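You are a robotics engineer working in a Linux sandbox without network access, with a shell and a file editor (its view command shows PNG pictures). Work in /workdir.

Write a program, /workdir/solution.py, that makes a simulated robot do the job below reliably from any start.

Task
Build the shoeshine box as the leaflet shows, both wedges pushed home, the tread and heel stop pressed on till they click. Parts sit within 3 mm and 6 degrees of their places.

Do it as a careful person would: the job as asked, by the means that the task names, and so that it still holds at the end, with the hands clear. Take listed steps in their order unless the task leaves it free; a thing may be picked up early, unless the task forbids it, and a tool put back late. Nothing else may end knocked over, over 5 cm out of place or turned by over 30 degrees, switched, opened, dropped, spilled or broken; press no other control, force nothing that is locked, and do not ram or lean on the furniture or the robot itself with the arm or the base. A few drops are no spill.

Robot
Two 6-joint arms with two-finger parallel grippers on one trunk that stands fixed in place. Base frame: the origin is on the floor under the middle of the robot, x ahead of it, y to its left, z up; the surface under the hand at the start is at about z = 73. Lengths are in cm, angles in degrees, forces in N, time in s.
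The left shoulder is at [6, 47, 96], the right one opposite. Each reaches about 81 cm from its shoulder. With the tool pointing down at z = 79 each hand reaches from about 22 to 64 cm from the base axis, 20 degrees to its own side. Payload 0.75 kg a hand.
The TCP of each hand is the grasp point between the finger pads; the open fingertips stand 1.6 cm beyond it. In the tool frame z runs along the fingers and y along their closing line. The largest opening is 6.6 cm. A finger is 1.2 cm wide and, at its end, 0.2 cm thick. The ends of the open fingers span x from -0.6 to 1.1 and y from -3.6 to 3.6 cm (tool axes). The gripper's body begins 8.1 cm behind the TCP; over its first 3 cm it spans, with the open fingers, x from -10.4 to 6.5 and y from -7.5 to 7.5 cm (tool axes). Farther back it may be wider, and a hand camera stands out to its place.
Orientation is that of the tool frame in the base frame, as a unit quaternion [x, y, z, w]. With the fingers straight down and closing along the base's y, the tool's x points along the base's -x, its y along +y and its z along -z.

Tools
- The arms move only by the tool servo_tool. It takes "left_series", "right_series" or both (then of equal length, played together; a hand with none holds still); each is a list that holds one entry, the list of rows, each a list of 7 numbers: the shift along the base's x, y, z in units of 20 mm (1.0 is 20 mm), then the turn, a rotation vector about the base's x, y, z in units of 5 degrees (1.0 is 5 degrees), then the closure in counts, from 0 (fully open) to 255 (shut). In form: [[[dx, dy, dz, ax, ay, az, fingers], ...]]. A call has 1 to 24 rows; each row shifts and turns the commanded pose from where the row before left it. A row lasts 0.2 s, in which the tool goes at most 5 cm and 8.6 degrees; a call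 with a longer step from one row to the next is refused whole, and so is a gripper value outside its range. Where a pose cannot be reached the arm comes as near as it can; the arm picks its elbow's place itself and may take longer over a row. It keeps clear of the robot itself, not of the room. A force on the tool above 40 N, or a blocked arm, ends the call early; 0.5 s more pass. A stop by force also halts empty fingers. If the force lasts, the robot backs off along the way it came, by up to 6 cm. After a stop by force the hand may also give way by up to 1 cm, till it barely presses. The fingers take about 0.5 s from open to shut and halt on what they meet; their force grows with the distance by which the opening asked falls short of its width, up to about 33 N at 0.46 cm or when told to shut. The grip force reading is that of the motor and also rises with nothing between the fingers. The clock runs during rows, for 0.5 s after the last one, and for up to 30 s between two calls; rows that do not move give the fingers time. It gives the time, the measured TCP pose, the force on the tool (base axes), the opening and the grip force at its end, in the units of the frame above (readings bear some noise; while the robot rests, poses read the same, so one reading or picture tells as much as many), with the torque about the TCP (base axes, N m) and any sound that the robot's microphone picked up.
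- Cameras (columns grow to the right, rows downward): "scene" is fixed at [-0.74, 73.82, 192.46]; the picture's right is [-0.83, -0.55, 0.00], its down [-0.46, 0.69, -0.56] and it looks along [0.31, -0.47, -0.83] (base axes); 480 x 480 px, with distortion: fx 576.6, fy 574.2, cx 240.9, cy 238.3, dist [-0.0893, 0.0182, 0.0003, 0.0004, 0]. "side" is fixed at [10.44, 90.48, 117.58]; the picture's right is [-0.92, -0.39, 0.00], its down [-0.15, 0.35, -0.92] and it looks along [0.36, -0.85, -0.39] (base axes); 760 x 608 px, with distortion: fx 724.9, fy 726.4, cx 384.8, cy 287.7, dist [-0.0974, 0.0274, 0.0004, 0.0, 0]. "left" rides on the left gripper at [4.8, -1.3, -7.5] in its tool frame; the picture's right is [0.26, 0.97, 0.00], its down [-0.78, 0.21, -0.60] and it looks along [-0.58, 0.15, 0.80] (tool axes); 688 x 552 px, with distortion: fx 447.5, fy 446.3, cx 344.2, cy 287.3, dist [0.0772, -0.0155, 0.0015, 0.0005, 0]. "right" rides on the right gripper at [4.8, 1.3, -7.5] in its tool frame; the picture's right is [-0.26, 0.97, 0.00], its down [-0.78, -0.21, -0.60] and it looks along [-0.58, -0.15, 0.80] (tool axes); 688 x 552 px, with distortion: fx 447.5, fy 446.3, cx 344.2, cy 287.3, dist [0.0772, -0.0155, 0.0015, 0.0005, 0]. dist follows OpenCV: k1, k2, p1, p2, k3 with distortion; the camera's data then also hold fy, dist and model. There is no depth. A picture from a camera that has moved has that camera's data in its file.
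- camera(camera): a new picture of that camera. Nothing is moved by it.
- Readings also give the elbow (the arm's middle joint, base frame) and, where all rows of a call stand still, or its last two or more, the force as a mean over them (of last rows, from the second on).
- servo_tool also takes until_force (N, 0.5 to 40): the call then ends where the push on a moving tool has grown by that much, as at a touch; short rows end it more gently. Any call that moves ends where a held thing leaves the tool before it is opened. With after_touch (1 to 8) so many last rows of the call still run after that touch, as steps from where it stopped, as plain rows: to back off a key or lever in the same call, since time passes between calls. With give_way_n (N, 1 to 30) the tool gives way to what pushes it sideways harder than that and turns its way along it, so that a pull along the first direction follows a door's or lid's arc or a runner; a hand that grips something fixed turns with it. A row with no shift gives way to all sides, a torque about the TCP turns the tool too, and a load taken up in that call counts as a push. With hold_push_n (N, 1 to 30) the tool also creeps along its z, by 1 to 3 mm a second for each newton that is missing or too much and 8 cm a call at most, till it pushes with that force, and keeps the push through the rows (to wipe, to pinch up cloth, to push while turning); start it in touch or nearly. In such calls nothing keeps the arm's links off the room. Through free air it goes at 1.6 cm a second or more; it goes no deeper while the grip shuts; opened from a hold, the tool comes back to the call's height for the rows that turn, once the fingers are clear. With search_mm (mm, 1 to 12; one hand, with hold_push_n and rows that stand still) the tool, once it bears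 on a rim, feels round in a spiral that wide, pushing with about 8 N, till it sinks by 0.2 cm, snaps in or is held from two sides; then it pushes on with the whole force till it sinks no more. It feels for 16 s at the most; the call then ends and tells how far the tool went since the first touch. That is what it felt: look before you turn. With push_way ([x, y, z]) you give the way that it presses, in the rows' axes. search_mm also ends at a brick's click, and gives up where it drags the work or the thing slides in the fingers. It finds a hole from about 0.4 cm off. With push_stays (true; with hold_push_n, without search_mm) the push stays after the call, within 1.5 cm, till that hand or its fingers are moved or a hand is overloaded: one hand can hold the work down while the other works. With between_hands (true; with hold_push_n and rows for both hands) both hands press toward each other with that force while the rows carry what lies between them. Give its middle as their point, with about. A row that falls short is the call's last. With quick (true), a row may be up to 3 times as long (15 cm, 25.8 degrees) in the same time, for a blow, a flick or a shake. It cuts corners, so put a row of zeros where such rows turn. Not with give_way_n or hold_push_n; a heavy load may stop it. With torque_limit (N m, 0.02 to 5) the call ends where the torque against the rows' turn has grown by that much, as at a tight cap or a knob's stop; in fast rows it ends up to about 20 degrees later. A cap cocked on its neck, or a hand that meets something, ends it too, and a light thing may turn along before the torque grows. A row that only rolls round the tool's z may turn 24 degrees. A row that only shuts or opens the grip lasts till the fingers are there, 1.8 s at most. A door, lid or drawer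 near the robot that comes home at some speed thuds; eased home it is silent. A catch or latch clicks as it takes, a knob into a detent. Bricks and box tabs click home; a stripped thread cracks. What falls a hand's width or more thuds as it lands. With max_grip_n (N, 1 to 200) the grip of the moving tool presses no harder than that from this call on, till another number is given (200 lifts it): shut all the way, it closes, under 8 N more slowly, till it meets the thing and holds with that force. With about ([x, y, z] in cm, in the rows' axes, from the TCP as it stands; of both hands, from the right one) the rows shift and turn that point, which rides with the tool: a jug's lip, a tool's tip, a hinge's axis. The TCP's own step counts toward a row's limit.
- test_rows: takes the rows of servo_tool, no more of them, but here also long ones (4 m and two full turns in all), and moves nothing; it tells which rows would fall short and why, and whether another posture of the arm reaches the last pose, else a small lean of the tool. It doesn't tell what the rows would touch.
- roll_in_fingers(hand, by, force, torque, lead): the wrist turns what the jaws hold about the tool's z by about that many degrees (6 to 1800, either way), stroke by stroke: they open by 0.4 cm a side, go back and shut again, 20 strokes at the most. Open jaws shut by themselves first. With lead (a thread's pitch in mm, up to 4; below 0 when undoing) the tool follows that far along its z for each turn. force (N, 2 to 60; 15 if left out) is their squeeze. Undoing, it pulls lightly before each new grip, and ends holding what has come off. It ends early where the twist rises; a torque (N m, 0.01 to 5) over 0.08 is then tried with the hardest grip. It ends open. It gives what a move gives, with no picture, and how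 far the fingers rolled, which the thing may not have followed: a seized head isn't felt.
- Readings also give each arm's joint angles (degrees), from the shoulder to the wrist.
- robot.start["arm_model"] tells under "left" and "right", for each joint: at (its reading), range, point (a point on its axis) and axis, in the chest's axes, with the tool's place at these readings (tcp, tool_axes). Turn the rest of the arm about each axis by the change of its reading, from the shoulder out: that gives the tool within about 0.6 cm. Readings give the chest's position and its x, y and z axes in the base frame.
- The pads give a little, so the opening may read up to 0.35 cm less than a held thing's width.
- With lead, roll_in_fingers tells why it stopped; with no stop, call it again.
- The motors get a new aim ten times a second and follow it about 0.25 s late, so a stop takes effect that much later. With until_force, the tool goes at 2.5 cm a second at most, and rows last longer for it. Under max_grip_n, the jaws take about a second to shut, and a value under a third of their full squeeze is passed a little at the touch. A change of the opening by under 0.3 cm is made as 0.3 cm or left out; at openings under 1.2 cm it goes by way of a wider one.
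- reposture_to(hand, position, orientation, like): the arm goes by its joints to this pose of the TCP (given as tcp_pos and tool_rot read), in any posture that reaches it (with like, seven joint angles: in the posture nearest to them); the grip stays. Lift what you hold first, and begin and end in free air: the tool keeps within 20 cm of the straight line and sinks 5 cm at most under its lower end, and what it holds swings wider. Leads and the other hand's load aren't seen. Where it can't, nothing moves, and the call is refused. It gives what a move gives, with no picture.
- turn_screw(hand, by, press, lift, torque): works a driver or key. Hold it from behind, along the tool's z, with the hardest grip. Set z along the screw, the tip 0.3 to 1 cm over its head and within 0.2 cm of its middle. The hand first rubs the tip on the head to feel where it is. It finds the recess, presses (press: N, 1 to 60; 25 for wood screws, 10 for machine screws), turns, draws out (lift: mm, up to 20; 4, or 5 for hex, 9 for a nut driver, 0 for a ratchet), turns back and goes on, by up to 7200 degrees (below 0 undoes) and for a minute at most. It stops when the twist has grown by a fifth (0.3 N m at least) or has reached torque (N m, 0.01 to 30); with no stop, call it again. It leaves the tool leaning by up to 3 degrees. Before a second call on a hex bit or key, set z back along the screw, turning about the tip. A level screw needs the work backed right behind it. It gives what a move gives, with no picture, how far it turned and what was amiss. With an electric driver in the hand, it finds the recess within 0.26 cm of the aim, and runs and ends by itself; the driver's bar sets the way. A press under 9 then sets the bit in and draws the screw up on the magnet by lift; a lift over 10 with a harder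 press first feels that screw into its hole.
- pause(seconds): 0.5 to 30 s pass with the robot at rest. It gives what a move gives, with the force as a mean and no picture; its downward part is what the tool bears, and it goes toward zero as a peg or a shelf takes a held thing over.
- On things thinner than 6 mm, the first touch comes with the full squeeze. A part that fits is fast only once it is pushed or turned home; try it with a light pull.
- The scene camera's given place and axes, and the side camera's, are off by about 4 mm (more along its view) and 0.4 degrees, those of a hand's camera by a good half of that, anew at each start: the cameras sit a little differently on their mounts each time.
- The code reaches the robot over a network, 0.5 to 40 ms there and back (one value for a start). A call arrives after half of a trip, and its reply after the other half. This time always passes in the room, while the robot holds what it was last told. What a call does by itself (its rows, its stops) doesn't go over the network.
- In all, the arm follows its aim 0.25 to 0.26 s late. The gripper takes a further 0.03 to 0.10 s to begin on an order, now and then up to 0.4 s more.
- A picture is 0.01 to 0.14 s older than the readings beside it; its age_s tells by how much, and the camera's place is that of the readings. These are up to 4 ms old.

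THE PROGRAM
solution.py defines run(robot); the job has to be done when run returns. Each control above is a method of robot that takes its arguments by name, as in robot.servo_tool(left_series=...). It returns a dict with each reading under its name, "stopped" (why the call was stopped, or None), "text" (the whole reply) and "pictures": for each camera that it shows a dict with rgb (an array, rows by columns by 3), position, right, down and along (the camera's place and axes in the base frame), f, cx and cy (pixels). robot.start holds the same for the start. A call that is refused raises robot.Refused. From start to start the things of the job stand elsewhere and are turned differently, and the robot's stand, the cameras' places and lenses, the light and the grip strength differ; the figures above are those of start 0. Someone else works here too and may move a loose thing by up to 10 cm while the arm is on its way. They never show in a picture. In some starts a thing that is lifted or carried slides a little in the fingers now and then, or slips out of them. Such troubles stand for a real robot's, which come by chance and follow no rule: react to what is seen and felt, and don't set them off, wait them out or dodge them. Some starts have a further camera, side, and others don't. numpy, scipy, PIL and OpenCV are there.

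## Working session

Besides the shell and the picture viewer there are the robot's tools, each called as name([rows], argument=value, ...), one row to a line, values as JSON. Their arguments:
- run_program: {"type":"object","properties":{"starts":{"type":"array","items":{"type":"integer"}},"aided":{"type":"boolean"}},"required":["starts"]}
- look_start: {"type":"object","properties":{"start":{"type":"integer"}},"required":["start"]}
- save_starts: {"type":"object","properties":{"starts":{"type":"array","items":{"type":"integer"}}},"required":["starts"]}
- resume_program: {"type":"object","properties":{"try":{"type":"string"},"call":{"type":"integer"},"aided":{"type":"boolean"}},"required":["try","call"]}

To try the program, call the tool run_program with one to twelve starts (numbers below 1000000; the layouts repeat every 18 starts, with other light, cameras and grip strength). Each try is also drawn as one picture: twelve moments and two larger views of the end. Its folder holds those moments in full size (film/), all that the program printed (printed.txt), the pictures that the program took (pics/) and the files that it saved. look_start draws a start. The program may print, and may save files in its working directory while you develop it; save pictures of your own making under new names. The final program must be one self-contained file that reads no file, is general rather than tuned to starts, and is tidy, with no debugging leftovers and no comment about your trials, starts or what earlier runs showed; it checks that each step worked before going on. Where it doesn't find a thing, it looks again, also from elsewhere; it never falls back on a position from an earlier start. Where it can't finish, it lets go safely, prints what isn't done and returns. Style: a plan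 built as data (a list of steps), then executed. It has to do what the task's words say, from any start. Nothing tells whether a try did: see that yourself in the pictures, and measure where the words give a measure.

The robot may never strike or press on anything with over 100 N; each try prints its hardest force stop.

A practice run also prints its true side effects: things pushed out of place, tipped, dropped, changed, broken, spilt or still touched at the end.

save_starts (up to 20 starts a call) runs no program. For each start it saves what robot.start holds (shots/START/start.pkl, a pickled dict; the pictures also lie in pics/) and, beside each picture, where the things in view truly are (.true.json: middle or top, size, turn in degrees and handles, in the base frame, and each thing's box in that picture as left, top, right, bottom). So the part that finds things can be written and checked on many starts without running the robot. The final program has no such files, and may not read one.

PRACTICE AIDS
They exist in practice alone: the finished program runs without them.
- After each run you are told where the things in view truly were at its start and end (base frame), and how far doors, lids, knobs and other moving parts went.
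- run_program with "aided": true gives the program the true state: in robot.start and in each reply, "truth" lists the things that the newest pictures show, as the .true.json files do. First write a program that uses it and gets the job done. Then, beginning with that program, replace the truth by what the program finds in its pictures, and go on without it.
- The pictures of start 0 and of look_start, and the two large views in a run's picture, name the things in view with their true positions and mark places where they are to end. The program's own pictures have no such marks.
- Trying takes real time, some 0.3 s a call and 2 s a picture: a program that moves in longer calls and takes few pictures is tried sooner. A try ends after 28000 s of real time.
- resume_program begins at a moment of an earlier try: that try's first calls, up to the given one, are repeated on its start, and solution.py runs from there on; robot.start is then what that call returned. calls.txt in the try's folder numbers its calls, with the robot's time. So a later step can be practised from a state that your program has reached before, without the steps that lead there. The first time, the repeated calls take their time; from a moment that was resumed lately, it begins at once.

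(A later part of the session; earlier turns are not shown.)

```bash
cd /workdir; cp -r src /tmp/src_ctx7; cat > /tmp/e1.py <<'E'
exec(open('/tmp/ed.py').read())
# ---- models
sub('10','''(8, 0), (8, 6.85), *notch(6.2, 1.0, 6.85, -3.5, 0.2), (4.75, 6.85),
     (2.75, 13.4), (1.5, 13.4), (1.5, 17.4), (1.2, 17.7)], 1.2, [oblong(1.1, 1.3, 0, 15.4)])''','''(8, 0), (8, 7), *notch(6.2, 1.0, 7, -3.55), (4.75, 7),
     (2.75, 13.5), (1.5, 13.5), (1.5, 17.4), (1.2, 17.7)], 1.2, [oblong(1.1, 1.36, 0, 15.53)])''')
sub('10','''RACK = Kind("rack", [Prism([oblong(16, 31)], 0, 3.2)])
''','''SLOTS = list(zip((SIDE, SIDE, DIVIDER, DIVIDER, END, END), np.arange(-2.5, 3) * 5.4))
CHEEKS = [(y + side * (kind.half[1] + 0.45) + dy, z) for kind, y in SLOTS for side in (-1, 1)
          for dy, z in ((-0.4, 0.8), (-0.4, 3.2), (0.4, 3.2), (0.4, 0.8))]
RACK = Kind("rack", [Prism([oblong(16, 31)], 0, 0.8),
                     Prism([[(-15, 0.4), *CHEEKS, (15, 0.4)]], -3, 3, frame(np.c_[Y, Z, X]))])
''')
sub('10','''    boards = zip((SIDE, SIDE, DIVIDER, DIVIDER, END, END), np.arange(-2.5, 3) * 5.4)
    return [Thing(kind, at(0, y, 0.8) @ kind.resting(np.eye(3))) for kind, y in boards]''','''    return [Thing(kind, at(0, y, 0.8) @ kind.resting(np.eye(3))) for kind, y in SLOTS]''')
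sub('60','''    BRIDGE: [at(0, 0, 15.1)],
    WEDGE: [at(11.3, 0, 16.5, 180), at(-11.3, 0, 16.5)],
    PILLAR: [at(5, 0, 16.5), at(-5, 0, 16.5)],
    FOOTREST: [at(0, 0, 19.9)],
    TREAD: [at(5, 0, 21.1)],
    HEEL: [at(-7.6, 0, 21.1, 90)],''','''    BRIDGE: [at(0, 0, 15.2)],
    WEDGE: [at(11.3, 0, 16.6, 180), at(-11.3, 0, 16.6)],
    PILLAR: [at(5, 0, 16.6), at(-5, 0, 16.6)],
    FOOTREST: [at(0, 0, 20.0)],
    TREAD: [at(5, 0, 21.2)],
    HEEL: [at(-7.6, 0, 21.2, 90)],''')
sub('60','(-11.5, 0, 4.0)], 6.3, 4.3)','(-11.5, 0, 4.0)], 6.3, 4.2)')
sub('60','(-11.5, 0, 3.5)], 8.8, 3.4)','(-11.5, 0, 3.5)], 9.0, 3.5)')
E
python /tmp/e1.py; cat > /tmp/t4.py <<'E'
exec(open('/workdir/dev/lab.py').read())
shop=ck('020_start22',56); V=views('020_start22',shop.rig.calibration,0,56)
T=shop.scene.things; r=shop.scene.of(RACK)[0]
vs=nearest_views(list(V.values()),[r],[],4)
ims=[crop(v,overlay(v,T[:7],1.5,T),r.middle+3*Z,230,1.5) for v in vs[:2]]
shop=ck('020_start20',1300); V=views('020_start20',shop.rig.calibration,1180,1300)
box=shop.box
for t in box:
    t.pose=t.pose@inverse(t.seat)@t.seat
vs=nearest_views(list(V.values())[-14:],shop.built(END)[:1],[],2)
for v in vs:
    G=[Group([t],lying(.1,.5,.1,.3)) for t in box]; fit(vs,G,shop.scene.things,8)
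f=shop.built(FLOOR)[0]
for g in G: t=g.things[0]; print(t.kind.name,round(g.support,2),int(g.seen),(inverse(f.pose@t.seat)@t.pose)[:3,3])
ims+=[crop(v,overlay(v,box,1.5,shop.scene.things),shop.built(END)[0].middle,230,1.5) for v in vs]
sheet(ims,2)
E
python /tmp/t4.py
```

```text
side board 0.92 95 [ 0.03  0.02 -0.11]
side board 1.0 9 [ 0.05  0.03 -0.05]
end board 0.86 99 [ 0.07 -0.05 -0.04]
end board 0.83 40 [ 0.13 -0.14 -0.05]
floor 0.53 10 [0. 0. 0.]
divider 0.97 22 [ 0.1  -0.02 -0.1 ]
divider 0.85 34 [ 0.01 -0.05 -0.02]
bridge 0.91 227 [ 0.16  0.13 -0.01]
wedge 0.73 29 [-0.35 -0.07 -0.08]
wedge 0.68 37 [ 0.05  0.08 -0.01]
pillar 0.56 208 [0.13 0.08 0.03]
pillar 0.57 93 [ 0.21  0.09 -0.  ]
```

View /tmp/a.png

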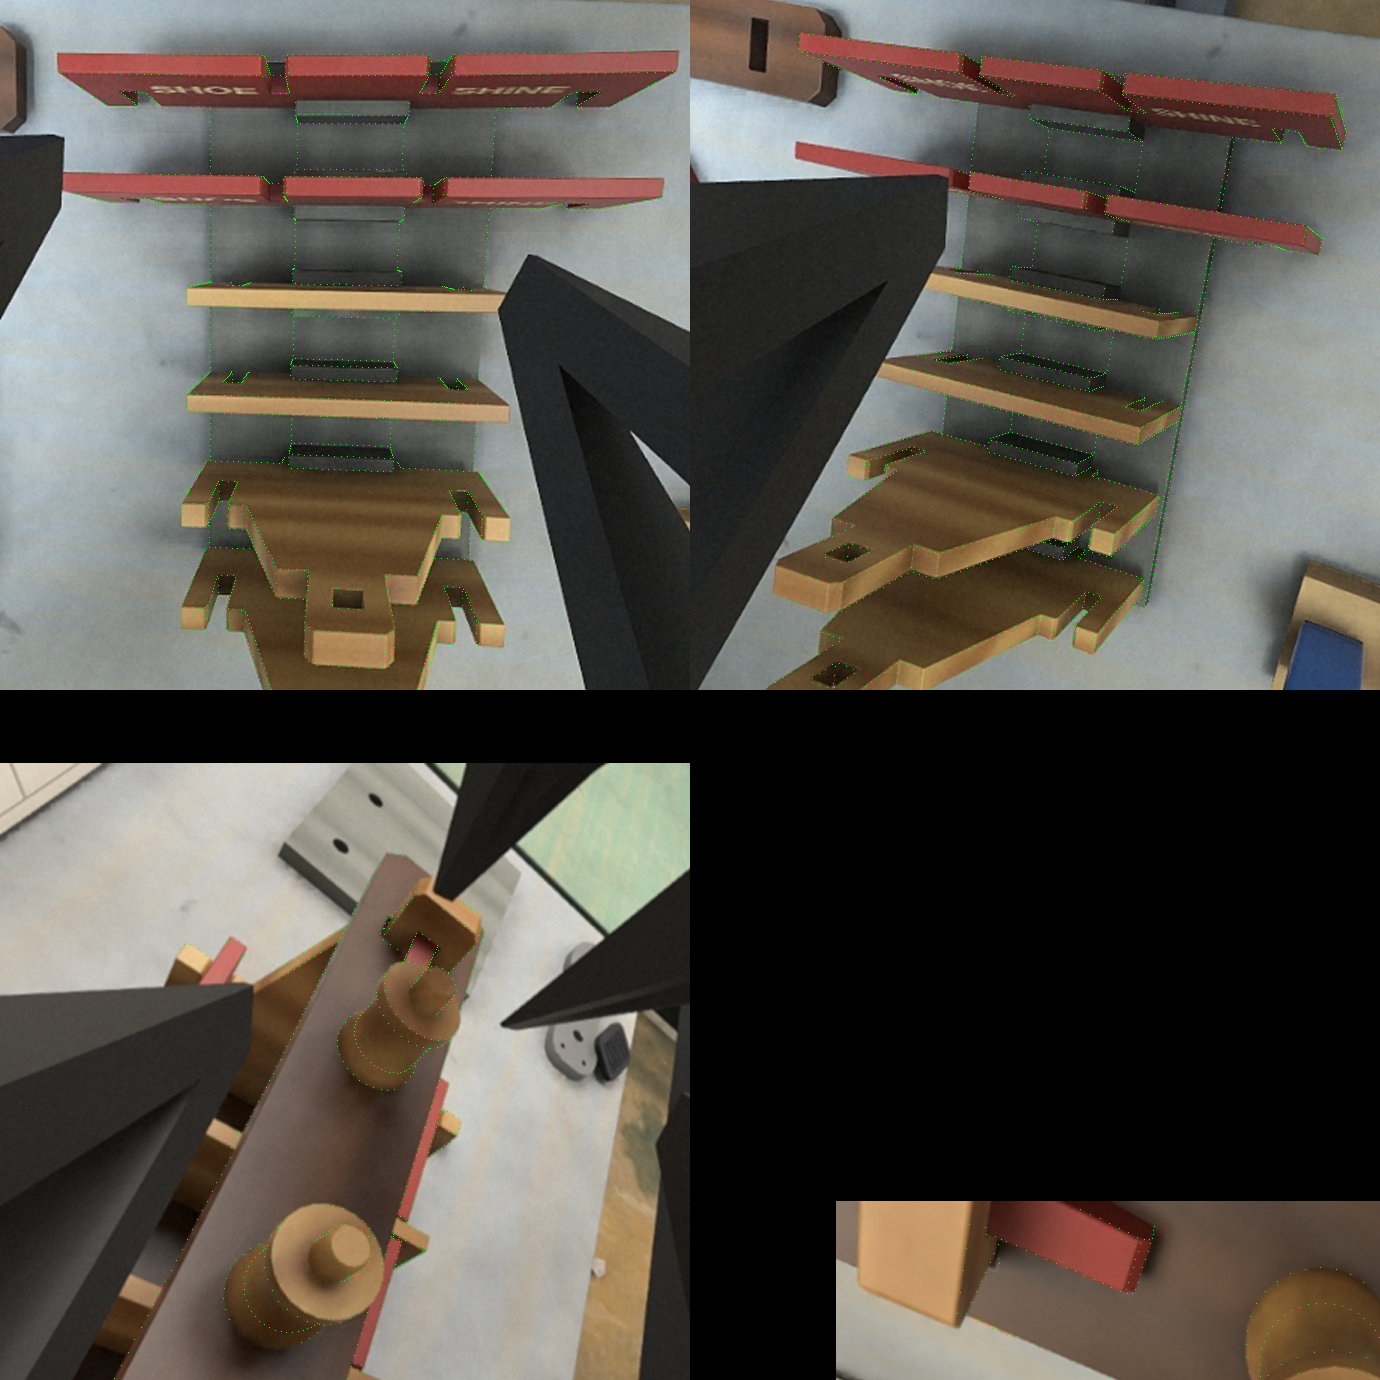

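```bash
cd /workdir; cat > /tmp/e2.py <<'E'
exec(open('/tmp/ed.py').read())
sub('00','''class Trouble(Exception):
    """A step did not come out as it should."""
''','''class Trouble(Exception):
    """A step did not come out as it should."""

    def __init__(self, text, missing=None):
        super().__init__(text)
        self.missing = missing
''')
sub('00','''def twist_to(start, end):''','''def motions(twists, pivot):
    """The motions that shift a pivot (first three of each twist) and turn about it (last three)."""
    turns = Rotation.from_rotvec(twists[:, 3:], degrees=True).as_matrix()
    return frame(turns, pivot + twists[:, :3] - turns @ pivot)


def twist_to(start, end):''')
open('/workdir/src/20_vision.py','a').write('''

def grain(image):
    """For each pixel, the direction of the edge through it as a vector of twice its angle, short for a faint edge."""
    dx, dy = (cv2.Sobel(image, cv2.CV_32F, *order) / 8 for order in ((1, 0), (0, 1)))
    xx, yy, xy = (dx * dx).sum(-1), (dy * dy).sum(-1), (dx * dy).sum(-1)
    return np.dstack([yy - xx, -2 * xy]) / (xx + yy + 9)[..., None]


def scan(views, group, things, count=3):
    """The few best motions, of many within the group's spread, for bringing its outline onto edges."""
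    random, shown = np.random.default_rng(0), []
    pivot = np.mean([thing.middle for thing in group.things], 0) if group.pivot is None else group.pivot
    for view in views:
        lines = zip(*(outline(view, thing, things, 70 // len(group.things)) for thing in group.things))
        points, ways, weight = (np.concatenate(column) for column in lines)
        if len(points) > 3:
            edges = grain(cv2.GaussianBlur(view.rgb.astype(np.float32), (0, 0), 1)) * view.open_pixels[..., None]
            shown.append((view, points, ways, weight, edges, view.matrix[0, 0] / np.linalg.norm(view.eye - pivot)))
    if not shown:
        return []

    def scores(tries, blur):
        moves, total = motions(tries @ group.spread.T, pivot), 0
        for view, points, ways, weight, edges, scale in shown:
            pixels, inside = view.project(carry(moves, points))
            dx, dy = np.moveaxis(unit(view.project(carry(moves, points + 0.05 * ways))[0] - pixels), -1, 0)
            seen = sample(cv2.GaussianBlur(edges, (0, 0), blur * scale), pixels)
            total = total + ((seen[..., 0] * (dx * dx - dy * dy) + seen[..., 1] * 2 * dx * dy) * inside) @ weight
        return total

    sizes = np.linalg.norm(group.spread, axis=0) * np.repeat([1, np.radians(group.things[0].kind.reach)], 3)
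    tries = random.uniform(-1, 1, (2500, 6))
    ranked, best = tries[np.argsort(-scores(tries, 0.28))], []
    while len(ranked) and len(best) < 10:
        best.append(ranked[0])
        ranked = ranked[np.abs((ranked - ranked[0]) * sizes).max(1) > 0.7]
    for blur in (0.22, 0.15, 0.1, 0.08):
        steps = random.normal(0, 1, (len(best), 40, 6)) * np.minimum(blur / sizes, 0.3)
        tries = np.array(best)[:, None] + steps * (np.arange(40) > 0)[:, None]
        found = scores(tries.reshape(-1, 6), blur).reshape(len(best), -1)
        best, found = tries[np.arange(len(best)), found.argmax(1)], found.max(1)
    kept = []
    for k in np.argsort(-found):
        if found[k] > 0.6 * found.max() and all(np.abs((best[k] - other) * sizes).max() > 0.4 for other in kept):
            kept.append(best[k])
    return motions(np.reshape(kept[:count], (-1, 6)) @ group.spread.T, pivot)
''')
s=open('/workdir/src/25_finding.py').read()
a=s.index('def find(views'); b=s.index('def table_plan')
s=s[:a]+'''def moved(things, motion):
    return [replace(thing, pose=motion @ thing.pose) for thing in things]


def racked(thing, known):
    return thing.pose[2, 2] > 0.98 and abs(thing.skin[:, 2].min() - TABLE - 0.8) < 0.4 and any(
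        other.kind is RACK and other.distance(thing.skin).min() < 0.3 for other in known)


def near_hint(views, hint, known, free):
    """Looks for a body where it was last seen, and round about. Returns how believable the best try is, and that."""
    kind, best = hint[0].kind, moved(hint, frame())
    belief = tried(views, best, known, 0.1, 0.3 if free else 0.05, free)
    note("   hint", kind.name, belief, best[0].middle - hint[0].middle)
    if belief < 0.62 and kind.reach > 4:
        in_slot = racked(hint[0], known)
        wide = spread(hint[0].pose, (9, 0.2, 0.1), (3, 0.5, 1)) if in_slot else lying(3.2, 14)
        for motion in scan(nearest_views(views, hint, known, 5), Group(hint, wide), known + hint):
            things = moved(hint, motion)
            belief, best = max((belief, best), (tried(views, things, known, 0.1, 0.3 if free else 0.05, free), things),
                               key=lambda pair: pair[0])
        note("   scan", kind.name, in_slot, belief, best[0].middle - hint[0].middle)
    return belief, best


def anywhere(views, atlas, bodies, known, free, heights):
    """Looks for any of the bodies all over the table. Returns how believable the best try is, and that."""
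    kind, most, best, options = bodies[0][0].kind, 0.0, None, []
    middles = [np.mean([thing.middle for thing in body if thing.kind.colour == kind.colour], 0) for body in bodies]
    for rank, body in enumerate(bodies):
        alike = [thing for thing in body if thing.kind.colour == kind.colour]
        found = (hunt_by_outline(atlas, body[0], known, heights) if kind.colour == "grey"
                 else hunt_by_colour(atlas, alike, free, heights))
        options += [(score, carry(motion, middles[rank]), rank, motion) for motion, score in found if score > 0.15]
    options.sort(key=lambda option: -option[0])
    for tries in range(6):
        if not options or (tries and most > 0.64):
            break
        top, place = options[0][:2]
        here = {option[2]: option[3] for option in options[::-1]
                if np.linalg.norm((option[1] - place)[:2]) < 1.5 and option[0] > 0.7 * top}
        options = [option for option in options if np.linalg.norm((option[1] - place)[:2]) >= 1.5]
        for rank in sorted(here):
            for motion, lift, tilt in guesses(views, bodies[rank], here[rank], middles[rank], known, free):
                things = moved(bodies[rank], motion)
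                belief = tried(views, things, known, lift, tilt, free) - 0.03 * (rank > 0) - 0.03 * tilt
                if belief > most:
                    most, best = belief, things
                if most > 0.85:
                    return most, best
    return most, best


def lying_ways(kind, rolls=None):
    return [[Thing(kind, kind.resting(turn(X, roll)))] for roll in rolls or kind.rolls]


def find(views, white, bodies, known, free=False, hint=None, wrong=()):
    """Finds one of the bodies (lists of things, the likeliest first) and returns it where it is, or None.

    A hint is the body where it was last seen. A free body may lie on others, or lean on them.
    Things that were wrongly taken for it are passed over.
    """
    kind = bodies[0][0].kind
    doubtful, sure = (0.45, 0.8) if kind.reach < 4 else (0.52, 0.62)
    tries = [near_hint(views, hint, known, free)] if hint else []
    if hint and tries[0][0] > sure:
        return tries[0][1]
    atlas = Atlas(views, kind.colour, white, [*known, *wrong] if kind.colour != "grey" else ())
    tries = [(belief + 0.07, things) for belief, things in tries]
    tries.append(anywhere(views, atlas, bodies, known, free, [0, 1.4] if free else [0]))
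    if free and max(belief for belief, _ in tries) < doubtful + 0.1:
        tops = np.unique([round(thing.skin[:, 2].max() - TABLE) for thing in known if thing.kind.reach > 5])
        leaning = lying_ways(kind, (30, 60, 120, 150)) if kind.reach > 5 and kind.colour != "grey" else []
        for ways, heights in ((leaning, [0]), (bodies, tops[(tops > 2) & (tops < 23)])):
            if len(ways) and len(heights):
                belief, things = anywhere(views, atlas, ways, known, free, heights)
                tries.append((belief - 0.04, things))
    belief, best = max(tries, key=lambda pair: pair[0])
    note("   found", kind.name, np.array([t[0] for t in tries]), best and best[0].middle, best and best[0].pose[2, :3])
    return best if belief > doubtful else None


'''+s[b:]
open('/workdir/src/25_finding.py','w').write(s)
sub('10','''        self.name, self.prisms, self.colour, self.count = name, prisms, colour, count
        self.rests = [turn(X, roll) for roll in rolls]
''','''        self.name, self.prisms, self.colour, self.rolls, self.count = name, prisms, colour, rolls, count
''')
sub('25','def hunt_by_colour(atlas, things, free):','def hunt_by_colour(atlas, things, free, heights):')
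sub('25','for height in middle[2] + np.array([0, 1.4] if free else [0]):','for height in np.minimum(middle[2] + np.array(heights), TABLE + 25):')
sub('25','def hunt_by_outline(atlas, thing, known):','def hunt_by_outline(atlas, thing, known, height):')
sub('25','in atlas.from_above(TABLE + prism.high):','in atlas.from_above(TABLE + height + prism.high):')
sub('25','''    for other in known:
        shade = cv2.convexHull(cells_of(other.skin))
        cv2.polylines(cv2.fillConvexPoly(total, shade, (0, 0)), [shade], True, (0, 0), 3)
''','''    for other in known:
        if other.skin[:, 2].max() > TABLE + height + 0.6:
            shade = cv2.convexHull(cells_of(other.skin))
            cv2.polylines(cv2.fillConvexPoly(total, shade, (0, 0)), [shade], True, (0, 0), 3)
''')
sub('25','np.array(cell)), TABLE, yaw))','np.array(cell)), TABLE + height, yaw))')
sub('25','''        found = (hunt_by_outline(atlas, body[0], known, heights) if kind.colour == "grey"
                 else hunt_by_colour(atlas, alike, free, heights))
''','''        found = (sum((hunt_by_outline(atlas, body[0], known, height) for height in heights), [])
                 if kind.colour == "grey" else hunt_by_colour(atlas, alike, free, heights))
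''')
sub('25','''def guesses(body, motion, middle, known, free):''','''def guesses(views, body, motion, middle, known, free):''')
sub('25','''            lift = next(z for z in np.arange(0, 30, 0.1) if footing(
                Thing(body[0].kind, at(z=z) @ level @ flip @ body[0].pose), known) > -0.05)
            if lift > 0.4:
                yield at(z=lift) @ level @ flip, 0.15, 0.05
            yield motion @ flip, 0.25, 1.0
''','''            lowest = max(carry(motion, middle)[2] - middle[2] - 2, 0)
            lift = next((z for z in np.arange(lowest, 30, 0.1) if abs(footing(
                Thing(body[0].kind, at(z=z) @ level @ flip @ body[0].pose), known)) < 0.06), 0)
            if lift > 0.4:
                yield at(z=lift) @ level @ flip, 0.15, 0.05
            yield motion @ flip, 0.25, 1.0
    if free and body[0].kind.reach > 5:
        things = moved(body, motion)
        wide = spread(things[0].pose, (0.8, 0.8, 0.8), (14, 4, 4))
        for better in scan(nearest_views(views, things, known, 5), Group(things, wide), known + things, 2):
            yield better @ motion, 0.25, 1.0
''')
E
python /tmp/e2.py; cat > /tmp/t5.py <<'E'
exec(open('/workdir/dev/lab.py').read())
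def test(run,n,a,b,kind,k=0,first=0,free=True,drop=False):
    shop=ck(run,n); V=list(views(run,shop.rig.calibration,a,b,first).values())
    for t in shop.loose(kind)[k:k+1]:
        t0=time.process_time(); f=find(V,shop.white,lying_ways(kind),shop.scene.but(t),free,[t])
        print(run,kind.name,len(V),t.middle,'->',f and f[0].middle,f and f[0].pose[:3,:3].ravel(),'t%.1f'%(time.process_time()-t0))
test('020_start19',225,226,232,END,0)
test('020_start19',225,233,286,END,0)
test('020_start22',205,195,205,FLOOR,free=False)
test('020_start20',138,113,124,FLOOR,free=False)
test('015_start9',507,450,507,SIDE,0);test('015_start9',507,450,507,SIDE,1)
E
python /tmp/t5.py; ls runs/015_start9/ck*
```

```text
   0    hint end board 0.22 [ 0.01 -0.25  0.  ]
   0    scan end board True 0.78 [-0.13  0.69 -0.03]
020_start19 end board 3 [52.1  35.75 83.27] -> [51.97 36.44 83.24] [ 0.14  0.99 -0.   -0.99  0.14  0.    0.    0.    1.  ] t0.7
   0    hint end board 0.81 [-0.09  0.68 -0.05]
020_start19 end board 22 [52.1  35.75 83.27] -> [52.02 36.43 83.22] [ 0.14  0.99 -0.   -0.99  0.14  0.    0.    0.    1.  ] t0.3
   0    hint floor 0.36 [ 0.2   0.08 -0.07]
   0    scan floor False 0.36 [ 0.2   0.08 -0.07]
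   0    found floor [0.43 0.13] [42.83  3.83 73.78] [0. 0. 1.]
020_start22 floor 3 [42.63  3.75 73.85] -> None None t2.4
   0    hint floor 0.07 [ 0.13 -0.06  0.02]
   0    scan floor False 0.24 [ 2.53  3.55 -0.05]
   0    found floor [0.31 0.5 ] [47.94  4.26 73.72] [-0. -0.  1.]
020_start20 floor 3 [51.28  2.8  73.85] -> None None t2.2
runs/015_start9/ck115.pkl
runs/015_start9/ck181.pkl
runs/015_start9/ck289.pkl
runs/015_start9/ck353.pkl
runs/015_start9/ck424.pkl
runs/015_start9/ck453.pkl
runs/015_start9/ck507.pkl
```

```bash
cd /workdir; cat > /tmp/t6.py <<'E'
exec(open('/workdir/dev/lab.py').read())
track('020_start20','floor',0,140)
ims=[]
for run,n,a,b in (('020_start20',138,113,124),('020_start22',205,195,205)):
    shop=ck(run,n); V=views(run,shop.rig.calibration,a,b); f=shop.loose(FLOOR)[0]
    print(f.pose[:3,3],heading(f.pose))
    ims+=[label(overlay(v,[f],1,shop.scene.things),k) for k,v in V.items()]
sheet(ims,3,0.7)
shop=ck('015_start9',453); print([(t.kind.name,t.middle) for t in shop.scene.of(SIDE)])
V=list(views('015_start9',shop.rig.calibration,454,507).values()); print(len(V))
for t in shop.loose(SIDE):
    t0=time.process_time(); f=find(V,shop.white,lying_ways(SIDE),shop.scene.but(t),True,[t]); print(f and (f[0].middle,f[0].pose[:3,:3]),time.process_time()-t0)
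track('015_start9','side',440,507)
E
python /tmp/t6.py
```

```text
8 box floor [51.0, 2.7, 73.8] -5.0 0
120 box floor [47.9, 2.8, 73.8] -84.0 0
[51.27  2.8  73.  ] -4.192442364381719
[42.63  3.75 73.  ] -85.59214991777438
[('side board', array([36.91,  3.92, 87.41])), ('side board', array([48.69,  3.7 , 78.12]))]
0
   0    hint side board 0.0 [0. 0. 0.]
   0    scan side board False 0.0 [0. 0. 0.]
   0    found side board [ 0.07  0.   -0.04 -0.04] [36.91  3.92 87.41] [0. 0. 1.]
None 0.021985036000000013
```

View /tmp/a.png

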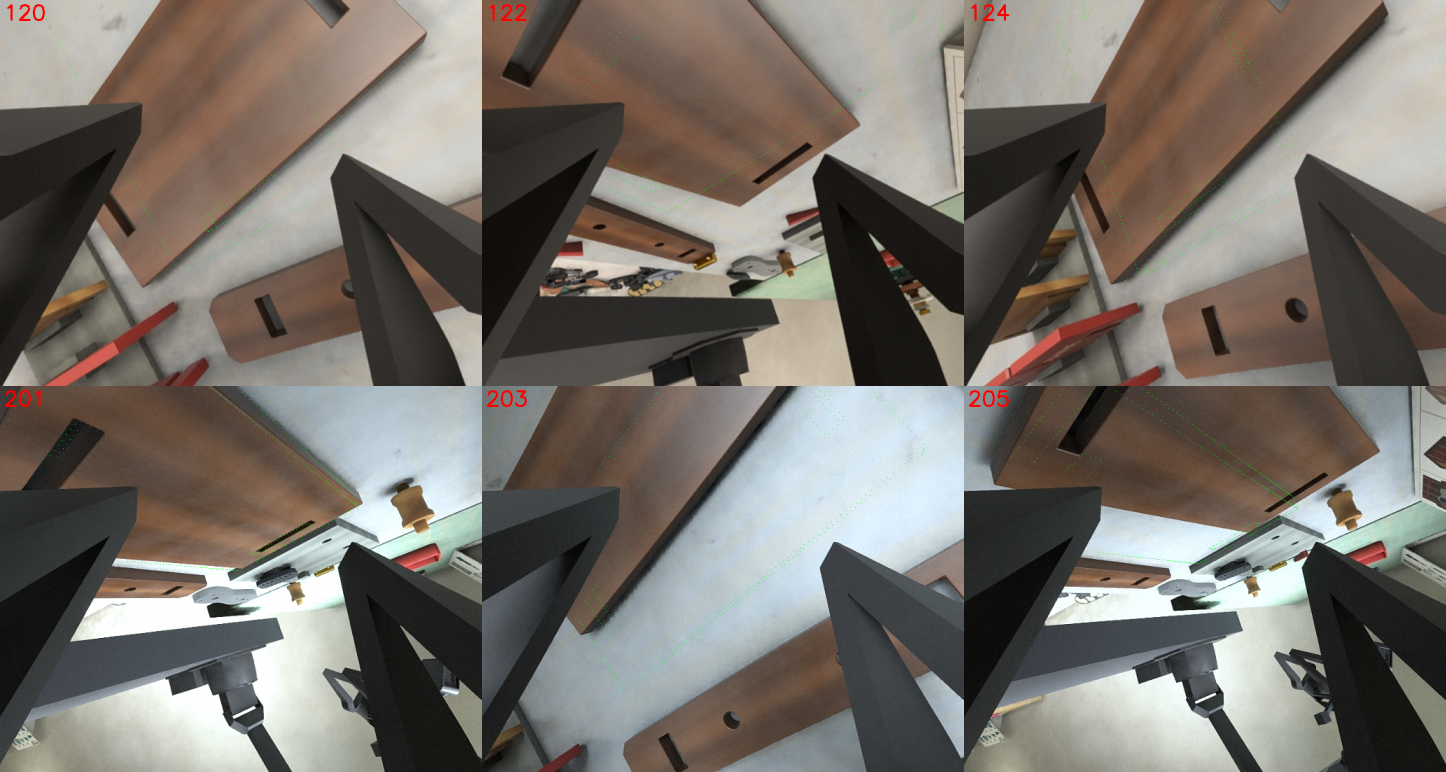

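```bash
cd /workdir; cat > /tmp/e3.py <<'E'
exec(open('/tmp/ed.py').read())
def block(f,start,end,new):
    import glob
    f=glob.glob('/workdir/src/'+f+'*')[0]; s=open(f).read(); a=s.index(start); b=s.index(end,a) if end else len(s)
    open(f,'w').write(s[:a]+new+s[b:])
open('/tmp/ed.py','a').write('''
def block(f,start,end,new):
    import glob
    f=glob.glob('/workdir/src/'+f+'*')[0]; s=open(f).read(); a=s.index(start); b=s.index(end,a) if end else len(s)
    open(f,'w').write(s[:a]+new+s[b:])
''')
# ---- planning
sub('40','''    """The things that have been found, and spots of whatever else stands about."""

    def __init__(self):
        self.things, self.surroundings = [], None
''','''    """The things that have been found, whatever else stands about, and the tool poses that have led to trouble."""

    def __init__(self):
        self.things, self.surroundings, self.shunned = [], None, []
''')
block('40','def stepped(','def backed(','''def stepped(arm, stops, pace=1.0):
    """A path that runs through joint angles in short steps."""
    pieces = []
    for start, end in zip(stops, stops[1:]):
        far = apart(*arm.linkage.forward(np.array([start, end])))[0]
        pieces.append(np.linspace(start, end, int(max(np.abs(end - start).max() / 4.5, far / 2.2) / pace) + 2)[1:])
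    return np.vstack(pieces)


def way_out(arm, q, gaps, random):
    """Postures that lead from a cramped one up into the open, each step where there is most room."""
    stops = [q]
    while len(stops) < 16 and gaps(stops[-1][None])[0] < 2.5:
        tool = arm.linkage.forward(stops[-1])
        twists = random.normal((0, 0, 0.6, 0, 0, 0), (0.6, 0.6, 0.4, 1.5, 1.5, 1.5), (40, 6))
        near = arm.solve(motions(twists, tool[:3, 3]) @ tool)
        kept = np.isfinite(strain(near))
        if not kept.any():
            break
        stops.append(near[kept][np.argmax(gaps(near[kept]) + 0.4 * twists[kept, 2] - strain(near[kept]) / 8)])
    return stops


def route(scene, arm, goal, other):
    """A path of joint angles to the goal that keeps clear of all things and of the other arm, or None."""
    things, random = scene.but(arm.held, other.held), np.random.default_rng(0)
    load = specks(carry(arm.grasp, arm.held.kind.skin)) if arm.held else None
    opening, obstacle = max(arm.opening, WIDEST * (1 - arm.closure / 255)), bulk(other, other.q)

    def gaps(path):
        return np.minimum(scene.room(arm, path, opening, things, load), ball_gap(bulk(arm, path), obstacle) - 1.5)

    def over(ends):
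        """The simplest way from one posture to another that gains room on leaving them."""
        tools, end_gaps = arm.linkage.forward(ends), gaps(ends)

        def free(path):
            if not np.isfinite(strain(path[1:-1])).all() and np.isfinite(strain(ends)).all():
                return False
            far = np.linalg.norm(arm.linkage.forward(path)[:, None, :3, 3] - tools[:, :3, 3], axis=-1)
            needed = np.minimum((end_gaps - 0.3 + 0.15 * far).min(1), 1.8)
            return all((gaps(path[k::4]) >= needed[k::4]).all() for k in range(min(4, len(path))))

        def raised(k, lift, pull):
            inward = unit((arm.linkage.shoulder - tools[k, :3, 3]) * (1, 1, 0))
            return arm.solve(shifted(tools[k], lift * Z + pull * inward))

        ways = [[]] + [[raised(0, a, a / 3), raised(1, b, b / 3)] for a, b in
                       ((3, 3), (7, 1), (1, 7), (7, 7), (13, 2), (2, 13), (13, 7), (7, 13), (13, 13), (20, 7), (7, 20))]
        for _ in range(80):
            middle = ends.mean(0) + random.normal((0, -14, 0, 0, 0, 0), (14, 12, 14, 12, 12, 12))
            first, last = (raised(k, random.uniform(0, 12), random.uniform(0, 8)) for k in (0, 1))
            ways.append([first, middle, last])
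        paths = (stepped(arm, [ends[0], *way, ends[1]]) for way in ways if np.isfinite(way).all())
        return next((path for path in paths if free(path)), None)

    path = over(np.array([arm.q, goal]))
    if path is not None:
        return path
    first, last = (way_out(arm, q, gaps, random) for q in (arm.q, goal))
    if all(gaps(np.array(stops)).min() >= min(gaps(stops[0][None])[0] - 0.05, 0.4) for stops in (first, last)):
        path = over(np.array([first[-1], last[-1]]))
    if path is not None:
        return np.vstack([stepped(arm, first[:1] + first, 0.5), path, stepped(arm, last[-1:] + last[::-1], 0.5)])
    return None


''')
sub('40','''    stops = [tools, backed(tools, 2), backed(tools), *(shifted(tools, shift) for shift in shifts)]
    q = arm.solve(np.stack(stops))
''','''    stops = np.stack([tools, backed(tools, 2), backed(tools), *(shifted(tools, shift) for shift in shifts)])
    q = arm.solve(stops)
''')
sub('40','''    if things is not None and np.isfinite(cost).any():
''','''    for tool in scene.shunned:
        cost += SHUNNED * (np.abs((stops - tool) * (8, 8, 8, 1)).max((-1, -2)) < 1.5).any(0)
    if things is not None and np.isfinite(cost).any():
''')
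sub('40','FAR = 4.0\n','FAR, SHUNNED = 4.0, 25\n')
block('40','''    corners = np.array([(x, y, 0) for x in (-0.57, 0.57)''','    starts, ends = shifted(poses, -1.2','''    corners = carry(frame(POKES), [(x, y, 0) for x in (-0.57, 0.57) for y in (-0.2, 0.2)])
    ahead = corners @ way
    share = np.exp((ahead - ahead.max(1, keepdims=True)) / 0.08)
    touch = (corners * share[..., None]).sum(1) / share.sum(1)[:, None] * (1, 1, 0)
    touch += (ahead.max(1) - touch @ way)[:, None] * way
    poses = frame(POKES, point - POKES @ (PAD[0], 0, TIP) - touch)
''')
sub('40','''    costs = strain(q).max(0) + 6 * (1 - POKES[..., 2] @ unit(0.7 * way - Z)) + np.abs(q[1] - arm.q).max(1) / 150
''','''    costs = (strain(q).max(0) + 6 * (1 - POKES[..., 2] @ unit(0.7 * way - Z)) + np.abs(q[1] - arm.q).max(1) / 150
             + 4 * np.abs(POKES[..., 2, 0] * way[2]))
''')
# ---- workshop
sub('50','''    def travel(self, arm, tool, elbow_room=7.0):
        self.move(arm, arm.solve(tool), elbow_room)
''','''    @contextmanager
    def shunning(self, tool):
        """Marks a tool pose as one to avoid, if trouble comes of it."""
        try:
            yield
        except Trouble:
            if not any(arm.held and arm.slipped for arm in self.arms):
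                self.scene.shunned.append(tool)
            raise

    def travel(self, arm, tool, elbow_room=7.0):
        with self.shunning(tool):
            self.move(arm, arm.solve(tool), elbow_room)
''')
sub('00','from contextlib import suppress','from contextlib import contextmanager, suppress')
sub('50','self.find_missing(views, [])','self.find_missing(views)')
block('50','    def find_missing(','    def look(','''    def find_missing(self, views):
        for kind in dict.fromkeys(FLAT_KINDS + PART_KINDS):
            for _ in range(kind.count - len(self.scene.of(kind))):
                self.scene.things += find(views, self.white, lying_ways(kind), self.scene.things, kind in PART_KINDS) or []

    def find_again(self, views, thing, trusted=True):
        """Finds a loose thing in the views and says whether it did. A small one that is not trusted lies elsewhere."""
        kind = thing.kind
        hint, wrong = ([thing], []) if trusted or kind not in SMALL_KINDS else (None, [thing])
        found = find(views, self.white, lying_ways(kind), self.scene.but(thing), kind in PART_KINDS, hint, wrong)
        if found:
            thing.pose = min(found[0].pose @ kind.twins, key=lambda pose: apart(pose, thing.pose)[1])
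        return bool(found)

    def find_box(self, views):
        """Finds the box as a whole. Parts that are no longer in it count as loose again."""
        box = self.box
        found = find(views, self.white, [box], self.scene.but(*box), hint=box)
        for thing, there in zip(box, found or ()):
            thing.pose = there.pose
        groups = [Group([thing], lying(0.08, 0.5, 0.06, 0.4)) for thing in box]
        fit([copy.copy(view) for view in views], groups, self.scene.things, 6, 0.7, most=80)
        note("   stock", [(g.things[0].kind.name, round(float(g.support), 2), int(g.seen)) for g in groups])
        for thing, group in zip(box, groups):
            if thing.kind is not FLOOR and group.support < 0.35 and group.seen > 60:
                thing.seat, thing.home = None, False
        if len(self.box) == 1 and np.greater(apart(self.box[0].pose, self.site), (2, 6)).any():
            self.box[0].seat = None

    def take_stock(self, missing):
        """Looks over the whole table again with the hands that are free, and finds anew whatever has moved."""
        views, dropped = [], []
        for arm in self.arms:
            if arm.held and arm.slipped:
                part, arm.held = arm.held, None
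                if part.seat is None:
                    part.pose = at(*part.middle[:2], 0, heading(part.pose)) @ part.kind.resting(np.eye(3))
                    dropped.append(part)
        for arm in self.arms:
            self.park(arm)
        for arm in self.arms:
            if not arm.held:
                self.rig.grip(arm, WIDEST)
                views += [self.picture(arm) for q in SURVEY if self.go(arm, q, 2)]
                self.park(arm)
        if self.box:
            self.find_box(views)
        resting = self.scene.but(*self.box, *self.scene.of(RACK), *(arm.held for arm in self.arms))
        for thing in sorted(resting, key=lambda thing: (thing is missing or thing in dropped, -thing.kind.reach)):
            if thing in dropped or in_plain_view(views, thing, self.scene.things):
                self.find_again(views, thing, thing is not missing)
        self.find_missing(views)

''')
sub('25','def footing(','''def in_plain_view(views, thing, things):
    points, others = thing.skin[::len(thing.kind.skin) // 30 + 1], [other for other in things if other is not thing]
    return sum(view.shows(points, others).mean() > 0.5 for view in views) > 1


def footing(''')
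block('50','    def inspect(','    def measure(','''    def inspect(self, thing, slack=1.5):
        """Looks closely at a loose thing, which may be off by the slack, and learns exactly how it lies.

        If it is not there, the hand looks from farther off, and then closely again where it is.
        """
        for _ in range(3):
            arm = min((a for a in self.arms if not a.held), key=lambda a: np.linalg.norm(a.linkage.shoulder - thing.middle))
            self.park(self.rig.other(arm))
            before, wide = thing.middle, slack > 2
            distances = np.array([18, 24, 30]) + wide * (6 + 0.6 * thing.kind.reach)
            views = self.look(arm, [thing], before, 4 if slack > 9 else 3, distances=distances)
            if len(views) > 1 and self.find_again(views, thing):
                if np.linalg.norm(thing.middle - before) < min(slack, 4):
                    return
                slack = 1.5
            elif slack > 9:
                break
            else:
                slack = 10
        raise Trouble(f"the {thing.kind.name} is not where it was", thing)

''')
sub('50','''    def reach_for(self''','''    def has_slid(self, arm, views, support):
        """If the views bear out badly how a part is held, searches whether it has slid or swung in the fingers."""
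        part, before = arm.held, arm.held.pose
        best, far = (max(support + 0.15, 0.6), before), min(0.4 * part.kind.reach, 2)
        wide = Group([part], spread(arm.tool, (far, 0.04, far), (1, 20, 1)), carry(arm.tool, PAD))
        for motion in scan(views, wide, self.scene.things) if support < 0.65 else ():
            part.pose = motion @ before
            group = self.in_hand(arm, 0.1, 1.2)
            fit([copy.copy(view) for view in views], [group], self.scene.things)
            best = max(best, (group.support, part.pose), key=lambda pair: pair[0])
        part.pose, arm.grasp = best[1], inverse(arm.tool) @ best[1]
        note("  SLID", support, best[0], twist_to(before, part.pose)) if part.pose is not before else None
        return part.pose is not before

    def reach_for(self''')
block('50','    def reach_for(','    def take(self','''    def reach_for(self, arm, thing, grasp):
        """Closes the fingers on a thing, after a last look from just above it."""
        rig, before = self.rig, thing.pose
        self.travel(arm, backed(thing.pose @ grasp.pose))
        group = Group([thing], lying(0.08, 3 / thing.kind.reach, 0.06, 2 / thing.kind.reach))
        self.measure([self.picture(arm)], [group])
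        if group.support < 0.3 and group.seen > 15:
            thing.pose = before
            raise Trouble(f"the {thing.kind.name} is not where it was")
        rig.grip(arm, grasp.opening)
        goal = thing.pose @ grasp.pose
        with self.shunning(goal):
            rig.settle(arm, backed(goal, 2.8), within=(0.12, 0.12, 0.3))
            rig.settle(arm, backed(goal, 0.5), within=(0.12, 0.12, 0.2), step=0.7, tries=3)
            rig.settle(arm, goal, within=(0.15, 0.15, 0.1), step=0.4, tries=2)
            note("  at grasp", twist_to(goal, arm.tool))
            rig.grip(arm, 0)
            note("  closed", arm.opening, grasp.width, twist_to(goal, arm.tool))
            arm.grip, arm.squeezed = grasp, arm.opening
            if not -SQUASH.get(thing.kind, 0.45) < arm.opening - grasp.width < 0.25:
                self.let_go(arm)
                raise Trouble(f"the fingers missed the {thing.kind.name}")
        miss = inverse(arm.tool) @ goal
        squared = frame(spin(spin_of(miss[:3, :3]) * Y), miss[:3, 3] * (1, 0, 1))
        arm.held, arm.grasp = thing, squared @ inverse(grasp.pose)

''')
block('50','    def set_down(',None,'''    def set_down(self, arm, pose):
        part = arm.held
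        self.travel(arm, shifted(pose, 3 * Z) @ inverse(arm.grasp))
        self.check_grip(arm)
        views, held = [self.picture(arm)], self.in_hand(arm, 0.1, 2)
        self.measure(views, [held])
        self.has_slid(arm, views, held.support)
        goal = pose @ inverse(arm.grasp)
        with self.shunning(goal):
            self.rig.settle(arm, shifted(goal, 0.6 * Z), within=(0.2, 0.2, 0.15))
            self.rig.slide(arm, shifted(goal, -0.05 * Z), 0.25)
        part.pose = pose
        self.let_go(arm)
''')
# ---- assembly
sub('60','''def choose_site(shop):
    """Picks the place for the box, for easy reach and with few parts in the way. Returns the floor's way there."""''','''def choose_site(shop, bother):
    """Picks the place for the box, for easy reach and with few parts in the way. Returns the floor's way there.

    The bother is the cost of moving the floor at all.
    """''')
sub('60','+ 3 * bool(options)','+ bother * bool(options)')
sub('60','''    poses = np.vstack([between(a, b, 0.6, 2) for a, b in zip(way, way[1:count])])
    shop.rig.follow(arm, arm.solve(poses @ inverse(way[0]) @ arm.tool), dwell=2)
    shop.let_go(arm)
    floor.pose = at(*floor.pose[:2, 3], TABLE, heading(floor.pose))
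''','''    tools = np.vstack([between(a, b, 0.6, 2) for a, b in zip(way, way[1:count])]) @ inverse(way[0]) @ arm.tool
    try:
        shop.rig.follow(arm, arm.solve(tools), dwell=2)
        lag = (tools[-1] - arm.tool)[:3, 3] * (1, 1, 0)
        shop.rig.slide(arm, shifted(tools[-1], lag.clip(-2, 2)), 0.4)
        shop.rig.slide(arm, arm.tool)
    finally:
        shop.let_go(arm)
        floor.pose = at(*floor.pose[:2, 3], TABLE, heading(floor.pose))
''')
sub('60','''    floor, bridge, cleared = shop.needed(FLOOR)[0], shop.needed(BRIDGE)[0], []
    shop.inspect(floor)
    for _ in range(16):
        way = choose_site(shop)
''','''    floor, bridge, cleared, bother = shop.needed(FLOOR)[0], shop.needed(BRIDGE)[0], [], 3
    empty_hands(shop)
    shop.inspect(floor)
    for _ in range(16):
        way = choose_site(shop, bother)
''')
sub('60','''            drag(shop, floor, way)
''','''            drag(shop, floor, way)
            bother *= 1.6
''')
sub('55','''def best_rake(''','''def empty_hands(shop, but=None):
    for arm in shop.arms:
        if arm.held and arm is not but:
            put_away(shop, arm)


def best_rake(''')
sub('55','''    held = [replace(arm.grip, pose=inverse(arm.grasp))]
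''','''    held = [arm.hold]
''')
sub('30','''    def solve(self, tool):
        return self.linkage''','''    @property
    def hold(self):
        """The grasp with which the part is truly held."""
        return replace(self.grip, pose=inverse(self.grasp))

    def solve(self, tool):
        return self.linkage''')
block('60','    def watch(self','    def push_in(','''    def hover(self, far):
        return self.tool_at(far)

    def dip(self):
        self.rig.slide(self.arm, self.tool_at(self.joint.entry - 0.55), 0.2)

    def watch(self, views, count, shift):
        shop, arm = self.shop, self.arm
        shop.check_grip(arm)
        mouth = carry(drawn_back(self.kind, self.goal, self.joint.entry), np.mean(self.joint.touches, 0))
        views = shop.look(self.eye, [self.part, *self.mates], mouth, count, [*views, shop.picture(arm)])
        held = shop.in_hand(arm, shift, 12 * shift)
        measure_box(shop, views, self.mates, [held], shift)
        if shop.has_slid(arm, views, held.support):
            measure_box(shop, views, self.mates, [shop.in_hand(arm, 0.1, 1.2)], shift)
        note("  seen", self.left, self.off.ravel())
        return views

    def astray(self, tool):
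        """How far the part's touches lie beside where they would be with the tool in a pose."""
        off = beside(self.kind, self.part.pose, tool @ self.arm.grasp)
        return np.abs(off * (1 - np.abs(self.joint.way))).max()

    def enter(self):
        """Feels for the mouth of the joint, with a new look after each miss."""
        arm, joint, near = self.arm, self.joint, self.joint.entry + 0.4
        views = self.watch([], 2, 0.22)
        self.rig.settle(arm, self.hover(joint.clear), self.tip, (0.15, 0.15, 0.3))
        for attempt, aside in enumerate(DITHER):
            self.aside = np.r_[aside, 0] if joint.way[2] else np.r_[0, aside]
            self.rig.settle(arm, self.hover(near), self.tip, (0.08, 0.08, 0.2), 0.8)
            earlier = [] if attempt else views
            self.watch([*earlier, self.shop.picture(self.eye)], min(attempt, 1), 0.12 if attempt else 0.08)
            if self.astray(self.hover(near)) > 0.06:
                self.rig.settle(arm, self.hover(near), self.tip, (0.05, 0.05, 0.2))
            note("  mouth", self.left, self.off.ravel())
            self.dip()
            note("  pecked", self.left, self.off.ravel(), self.rig.reply[arm.side + "_wrist_force"])
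            if self.left < joint.entry - 0.33 and self.push_in():
                return
        raise Trouble(f"the {self.kind.name} does not go in")

''')
sub('60','''        self.shop.travel(self.arm, self.tool_at(self.joint.clear))
        try:
            self.enter()
        except Trouble:
            self.rig.slide(self.arm, self.tool_at(self.joint.clear), 0.8)
            raise
        self.rig.slide(self.arm, self.arm.tool)
        self.part.seat = self.seat
        self.shop.let_go(self.arm)
''','''        self.shop.travel(self.arm, self.hover(self.joint.clear))
        try:
            self.enter()
        except Trouble:
            back = (self.left - self.joint.clear) * self.goal[:3, :3] @ self.joint.way
            self.rig.slide(self.arm, shifted(self.arm.tool, back), 0.6)
            raise
        self.rig.slide(self.arm, self.arm.tool)
        self.part.seat = self.seat
        self.shop.let_go(self.arm)


class SlantedInsertion(Insertion):
    """An end board's tab has no lead-in across its thickness. So the board is held aslant, one edge of the tab
    is dipped into the slot and laid against its wall, and the board is raised upright along that wall."""

    SLANT, SLACK = 20, 0.33
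    STOPS = [(0.2, 0.33, 1.0), (0.22, -0.1, 0.92), (0.4, -0.3, 0.75), (0.62, -0.45, 0.55)]

    def __init__(self, shop, arm, seat):
        super().__init__(shop, arm, seat)
        self.wall = min((1, -1), key=self.cost)

    def cost(self, wall):
        poses = np.array([self.slanted(wall, depth, self.SLACK, 1) for depth in (-2, 0.2)])
        costs = hold_costs(self.shop.scene, self.arm, [self.arm.hold], poses, [], self.shop.scene.but(self.part))
        return costs.max()

    def slanted(self, wall, depth, slack, share):
        """The board's pose with its tab so deep in the slot and so far from a wall, at a share of the whole slant."""
        over_wall = frame(turn(X, -wall * share * self.SLANT), self.aside + wall * (0.66 - slack) * Y)
        return self.goal @ over_wall @ at(0, -wall * 0.6, self.joint.entry - depth)

    def hover(self, far):
        return self.slanted(self.wall, self.joint.entry - far, self.SLACK, 1) @ inverse(self.arm.grasp)

    def dip(self):
        stops = [self.slanted(self.wall, *stop) @ inverse(self.arm.grasp) for stop in self.STOPS]
        self.rig.settle(self.arm, stops[0], self.tip, (0.15, 0.15, 0.08), 0.25, 2)
        note("  dipped", twist_to(stops[0] @ self.arm.grasp, self.part.pose))
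        path = [self.rig.line(self.arm, end, 0.2, start) for start, end in zip(stops, stops[1:])]
        self.rig.follow(self.arm, np.vstack(path), dwell=2)
''')
block('60','def mount(','def adopt(','''def mount(shop, kind, seat):
    """Takes a loose part of this kind and puts it into its seat."""
    pose, shifts = approach(kind, target(shop, kind, seat))
    arm = next((arm for arm in shop.arms if arm.held and arm.held.kind is kind and hold_costs(
        shop.scene, arm, [arm.hold], pose[None], shifts, shop.scene.but(arm.held)).max() < SHUNNED), None)
    empty_hands(shop, arm)
    if arm is None:
        part = min(shop.needed(kind), key=lambda thing: min(best_transfer(shop, thing, pose, shifts).cost, 50)
                   + 0.05 * np.linalg.norm(thing.middle - pose[:3, 3]))
        transfer = bring_within_reach(shop, part, pose, shifts)
        pick_up(shop, part, transfer, pose)
        arm = transfer.arm
    part = arm.held
    (SlantedInsertion if kind is END else Insertion)(shop, arm, seat).run()
    if not sits(kind, misfit(shop, part)) and not sits(kind, misfit(shop, part, 3)):
        part.seat = None
        raise Trouble(f"the {kind.name} does not sit right")


''')
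sub('65','(5, 10, 15, 20, 24, 28, 28, 31, 31, 34, 34)','(5, 10, 15, 20, 24, 28, 28, 31, 31, 34, 34, 37, 37, 40)')
block('70','def execute(','def run(','''def execute(shop):
    """Does the first step that is not done, again and again. After trouble it takes stock and tries anew."""
    failures, last = dict.fromkeys([step.name for step in PLAN], 0), None
    while step := next((step for step in PLAN if not step.done(shop)), None):
        checkpoint(shop, step.name)
        try:
            if last and shop.scene.surroundings:
                shop.take_stock(last.missing)
                adopt(shop)
            else:
                step.do(shop)
            last = None
        except Trouble as trouble:
            print(f"{step.name}: {trouble}")
            note(traceback.format_exc(-4))
            failures[step.name], last = failures[step.name] + 1, trouble
            if failures[step.name] > PATIENCE:
                return


def withdraw(shop):
    """Puts down whatever is still held, and takes the hands away."""
    for arm in shop.arms * 2:
        with suppress(Trouble):
            if arm.held and not arm.slipped:
                put_away(shop, arm)
        with suppress(Trouble):
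            shop.park(arm)


''')
sub('dev/hooks.py',"u.robot=robot; return u.load()","u.robot=robot; shop,label=u.load(); shop.scene.__dict__.setdefault('shunned',[]); return shop,label")
E
python /tmp/e3.py; python dev/build.py; grep -n "rests\b" src/*.py; cat > /tmp/t7.py <<'E'
exec(open('/workdir/dev/lab.py').read())
shop=ck('015_start9',453); print(len(logof('015_start9')),[i for i,l in enumerate(logof('015_start9')) if l[0]=='camera'][-30:]); print(open('runs/015_start9/out.txt').read()[:200])
# routing
for run,n in (('020_start22',895),('020_start26',652)):
    shop=ck(run,n); seat=SEATS[WEDGE][0]; pose,shifts=approach(WEDGE,target(shop,WEDGE,seat))
    part=shop.loose(WEDGE)[0]; tr=best_transfer(shop,part,pose,shifts)
    if not tr.arm:
        c,tr,place=best_stop(shop,part,pose,shifts,shop.scene.but(part)); g=shifted(tr.end,3*Z)@tr.grasp.pose
    else: g=backed(tr.start@tr.grasp.pose)
    arm=tr.arm; other=shop.rig.other(arm); other.q=PARK; arm.q=PARK
    t0=time.process_time(); p=route(shop.scene,arm,arm.solve(g),other); print(run,g[:3,3],p is not None and (len(p),shop.scene.room(arm,p,6.6,shop.scene.things)),time.process_time()-t0)
E
python /tmp/t7.py
```

```text
src/55_making_room.py:62:    rests = {roll: kind.resting(turn(X, roll)) for roll in set(rolls)}
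src/55_making_room.py:64:    poses = at(*random.uniform((23, -50), (62, 45), (count, 2)).T, 0, yaws) @ np.array([rests[roll] for roll in rolls])
394 [301, 302, 306, 310, 314, 316, 319, 321, 345, 348, 350, 352, 354, 356, 359, 361, 363, 365, 367, 370, 373, 375, 377, 379, 381, 384, 386, 388, 390, 392]
 115 ==== checkpoint lay the floor ready clock 271.9 cpu 1
 125    hint floor 0.87 [-0.02 -0.04 -0.02]
 125 site 6.88 [41.  3.] 86.0 from [47.92  9.04] -102.56 to -94.0 False
 125 move aside tread [34
020_start22 [47.36 24.5  79.46] (20, array([4.  , 4.  , 4.  , 4.  , 4.  , 4.  , 4.  , 4.  , 4.  , 4.  , 4.  , 4.  , 4.  , 4.  , 4.  , 4.  , 3.22, 2.04, 1.32, 0.9 ])) 0.046928053000000025
020_start26 [26.75  0.44 77.99] (31, array([4.  , 4.  , 4.  , 4.  , 4.  , 4.  , 4.  , 4.  , 4.  , 4.  , 4.  , 4.  , 4.  , 4.  , 4.  , 4.  , 4.  , 4.  , 4.  , 4.  , 4.  , 4.  , 4.  , 4.  , 4.  , 4.  , 4.  , 3.39, 2.26, 1.3 , 0.61])) 0.10128207899999975
```

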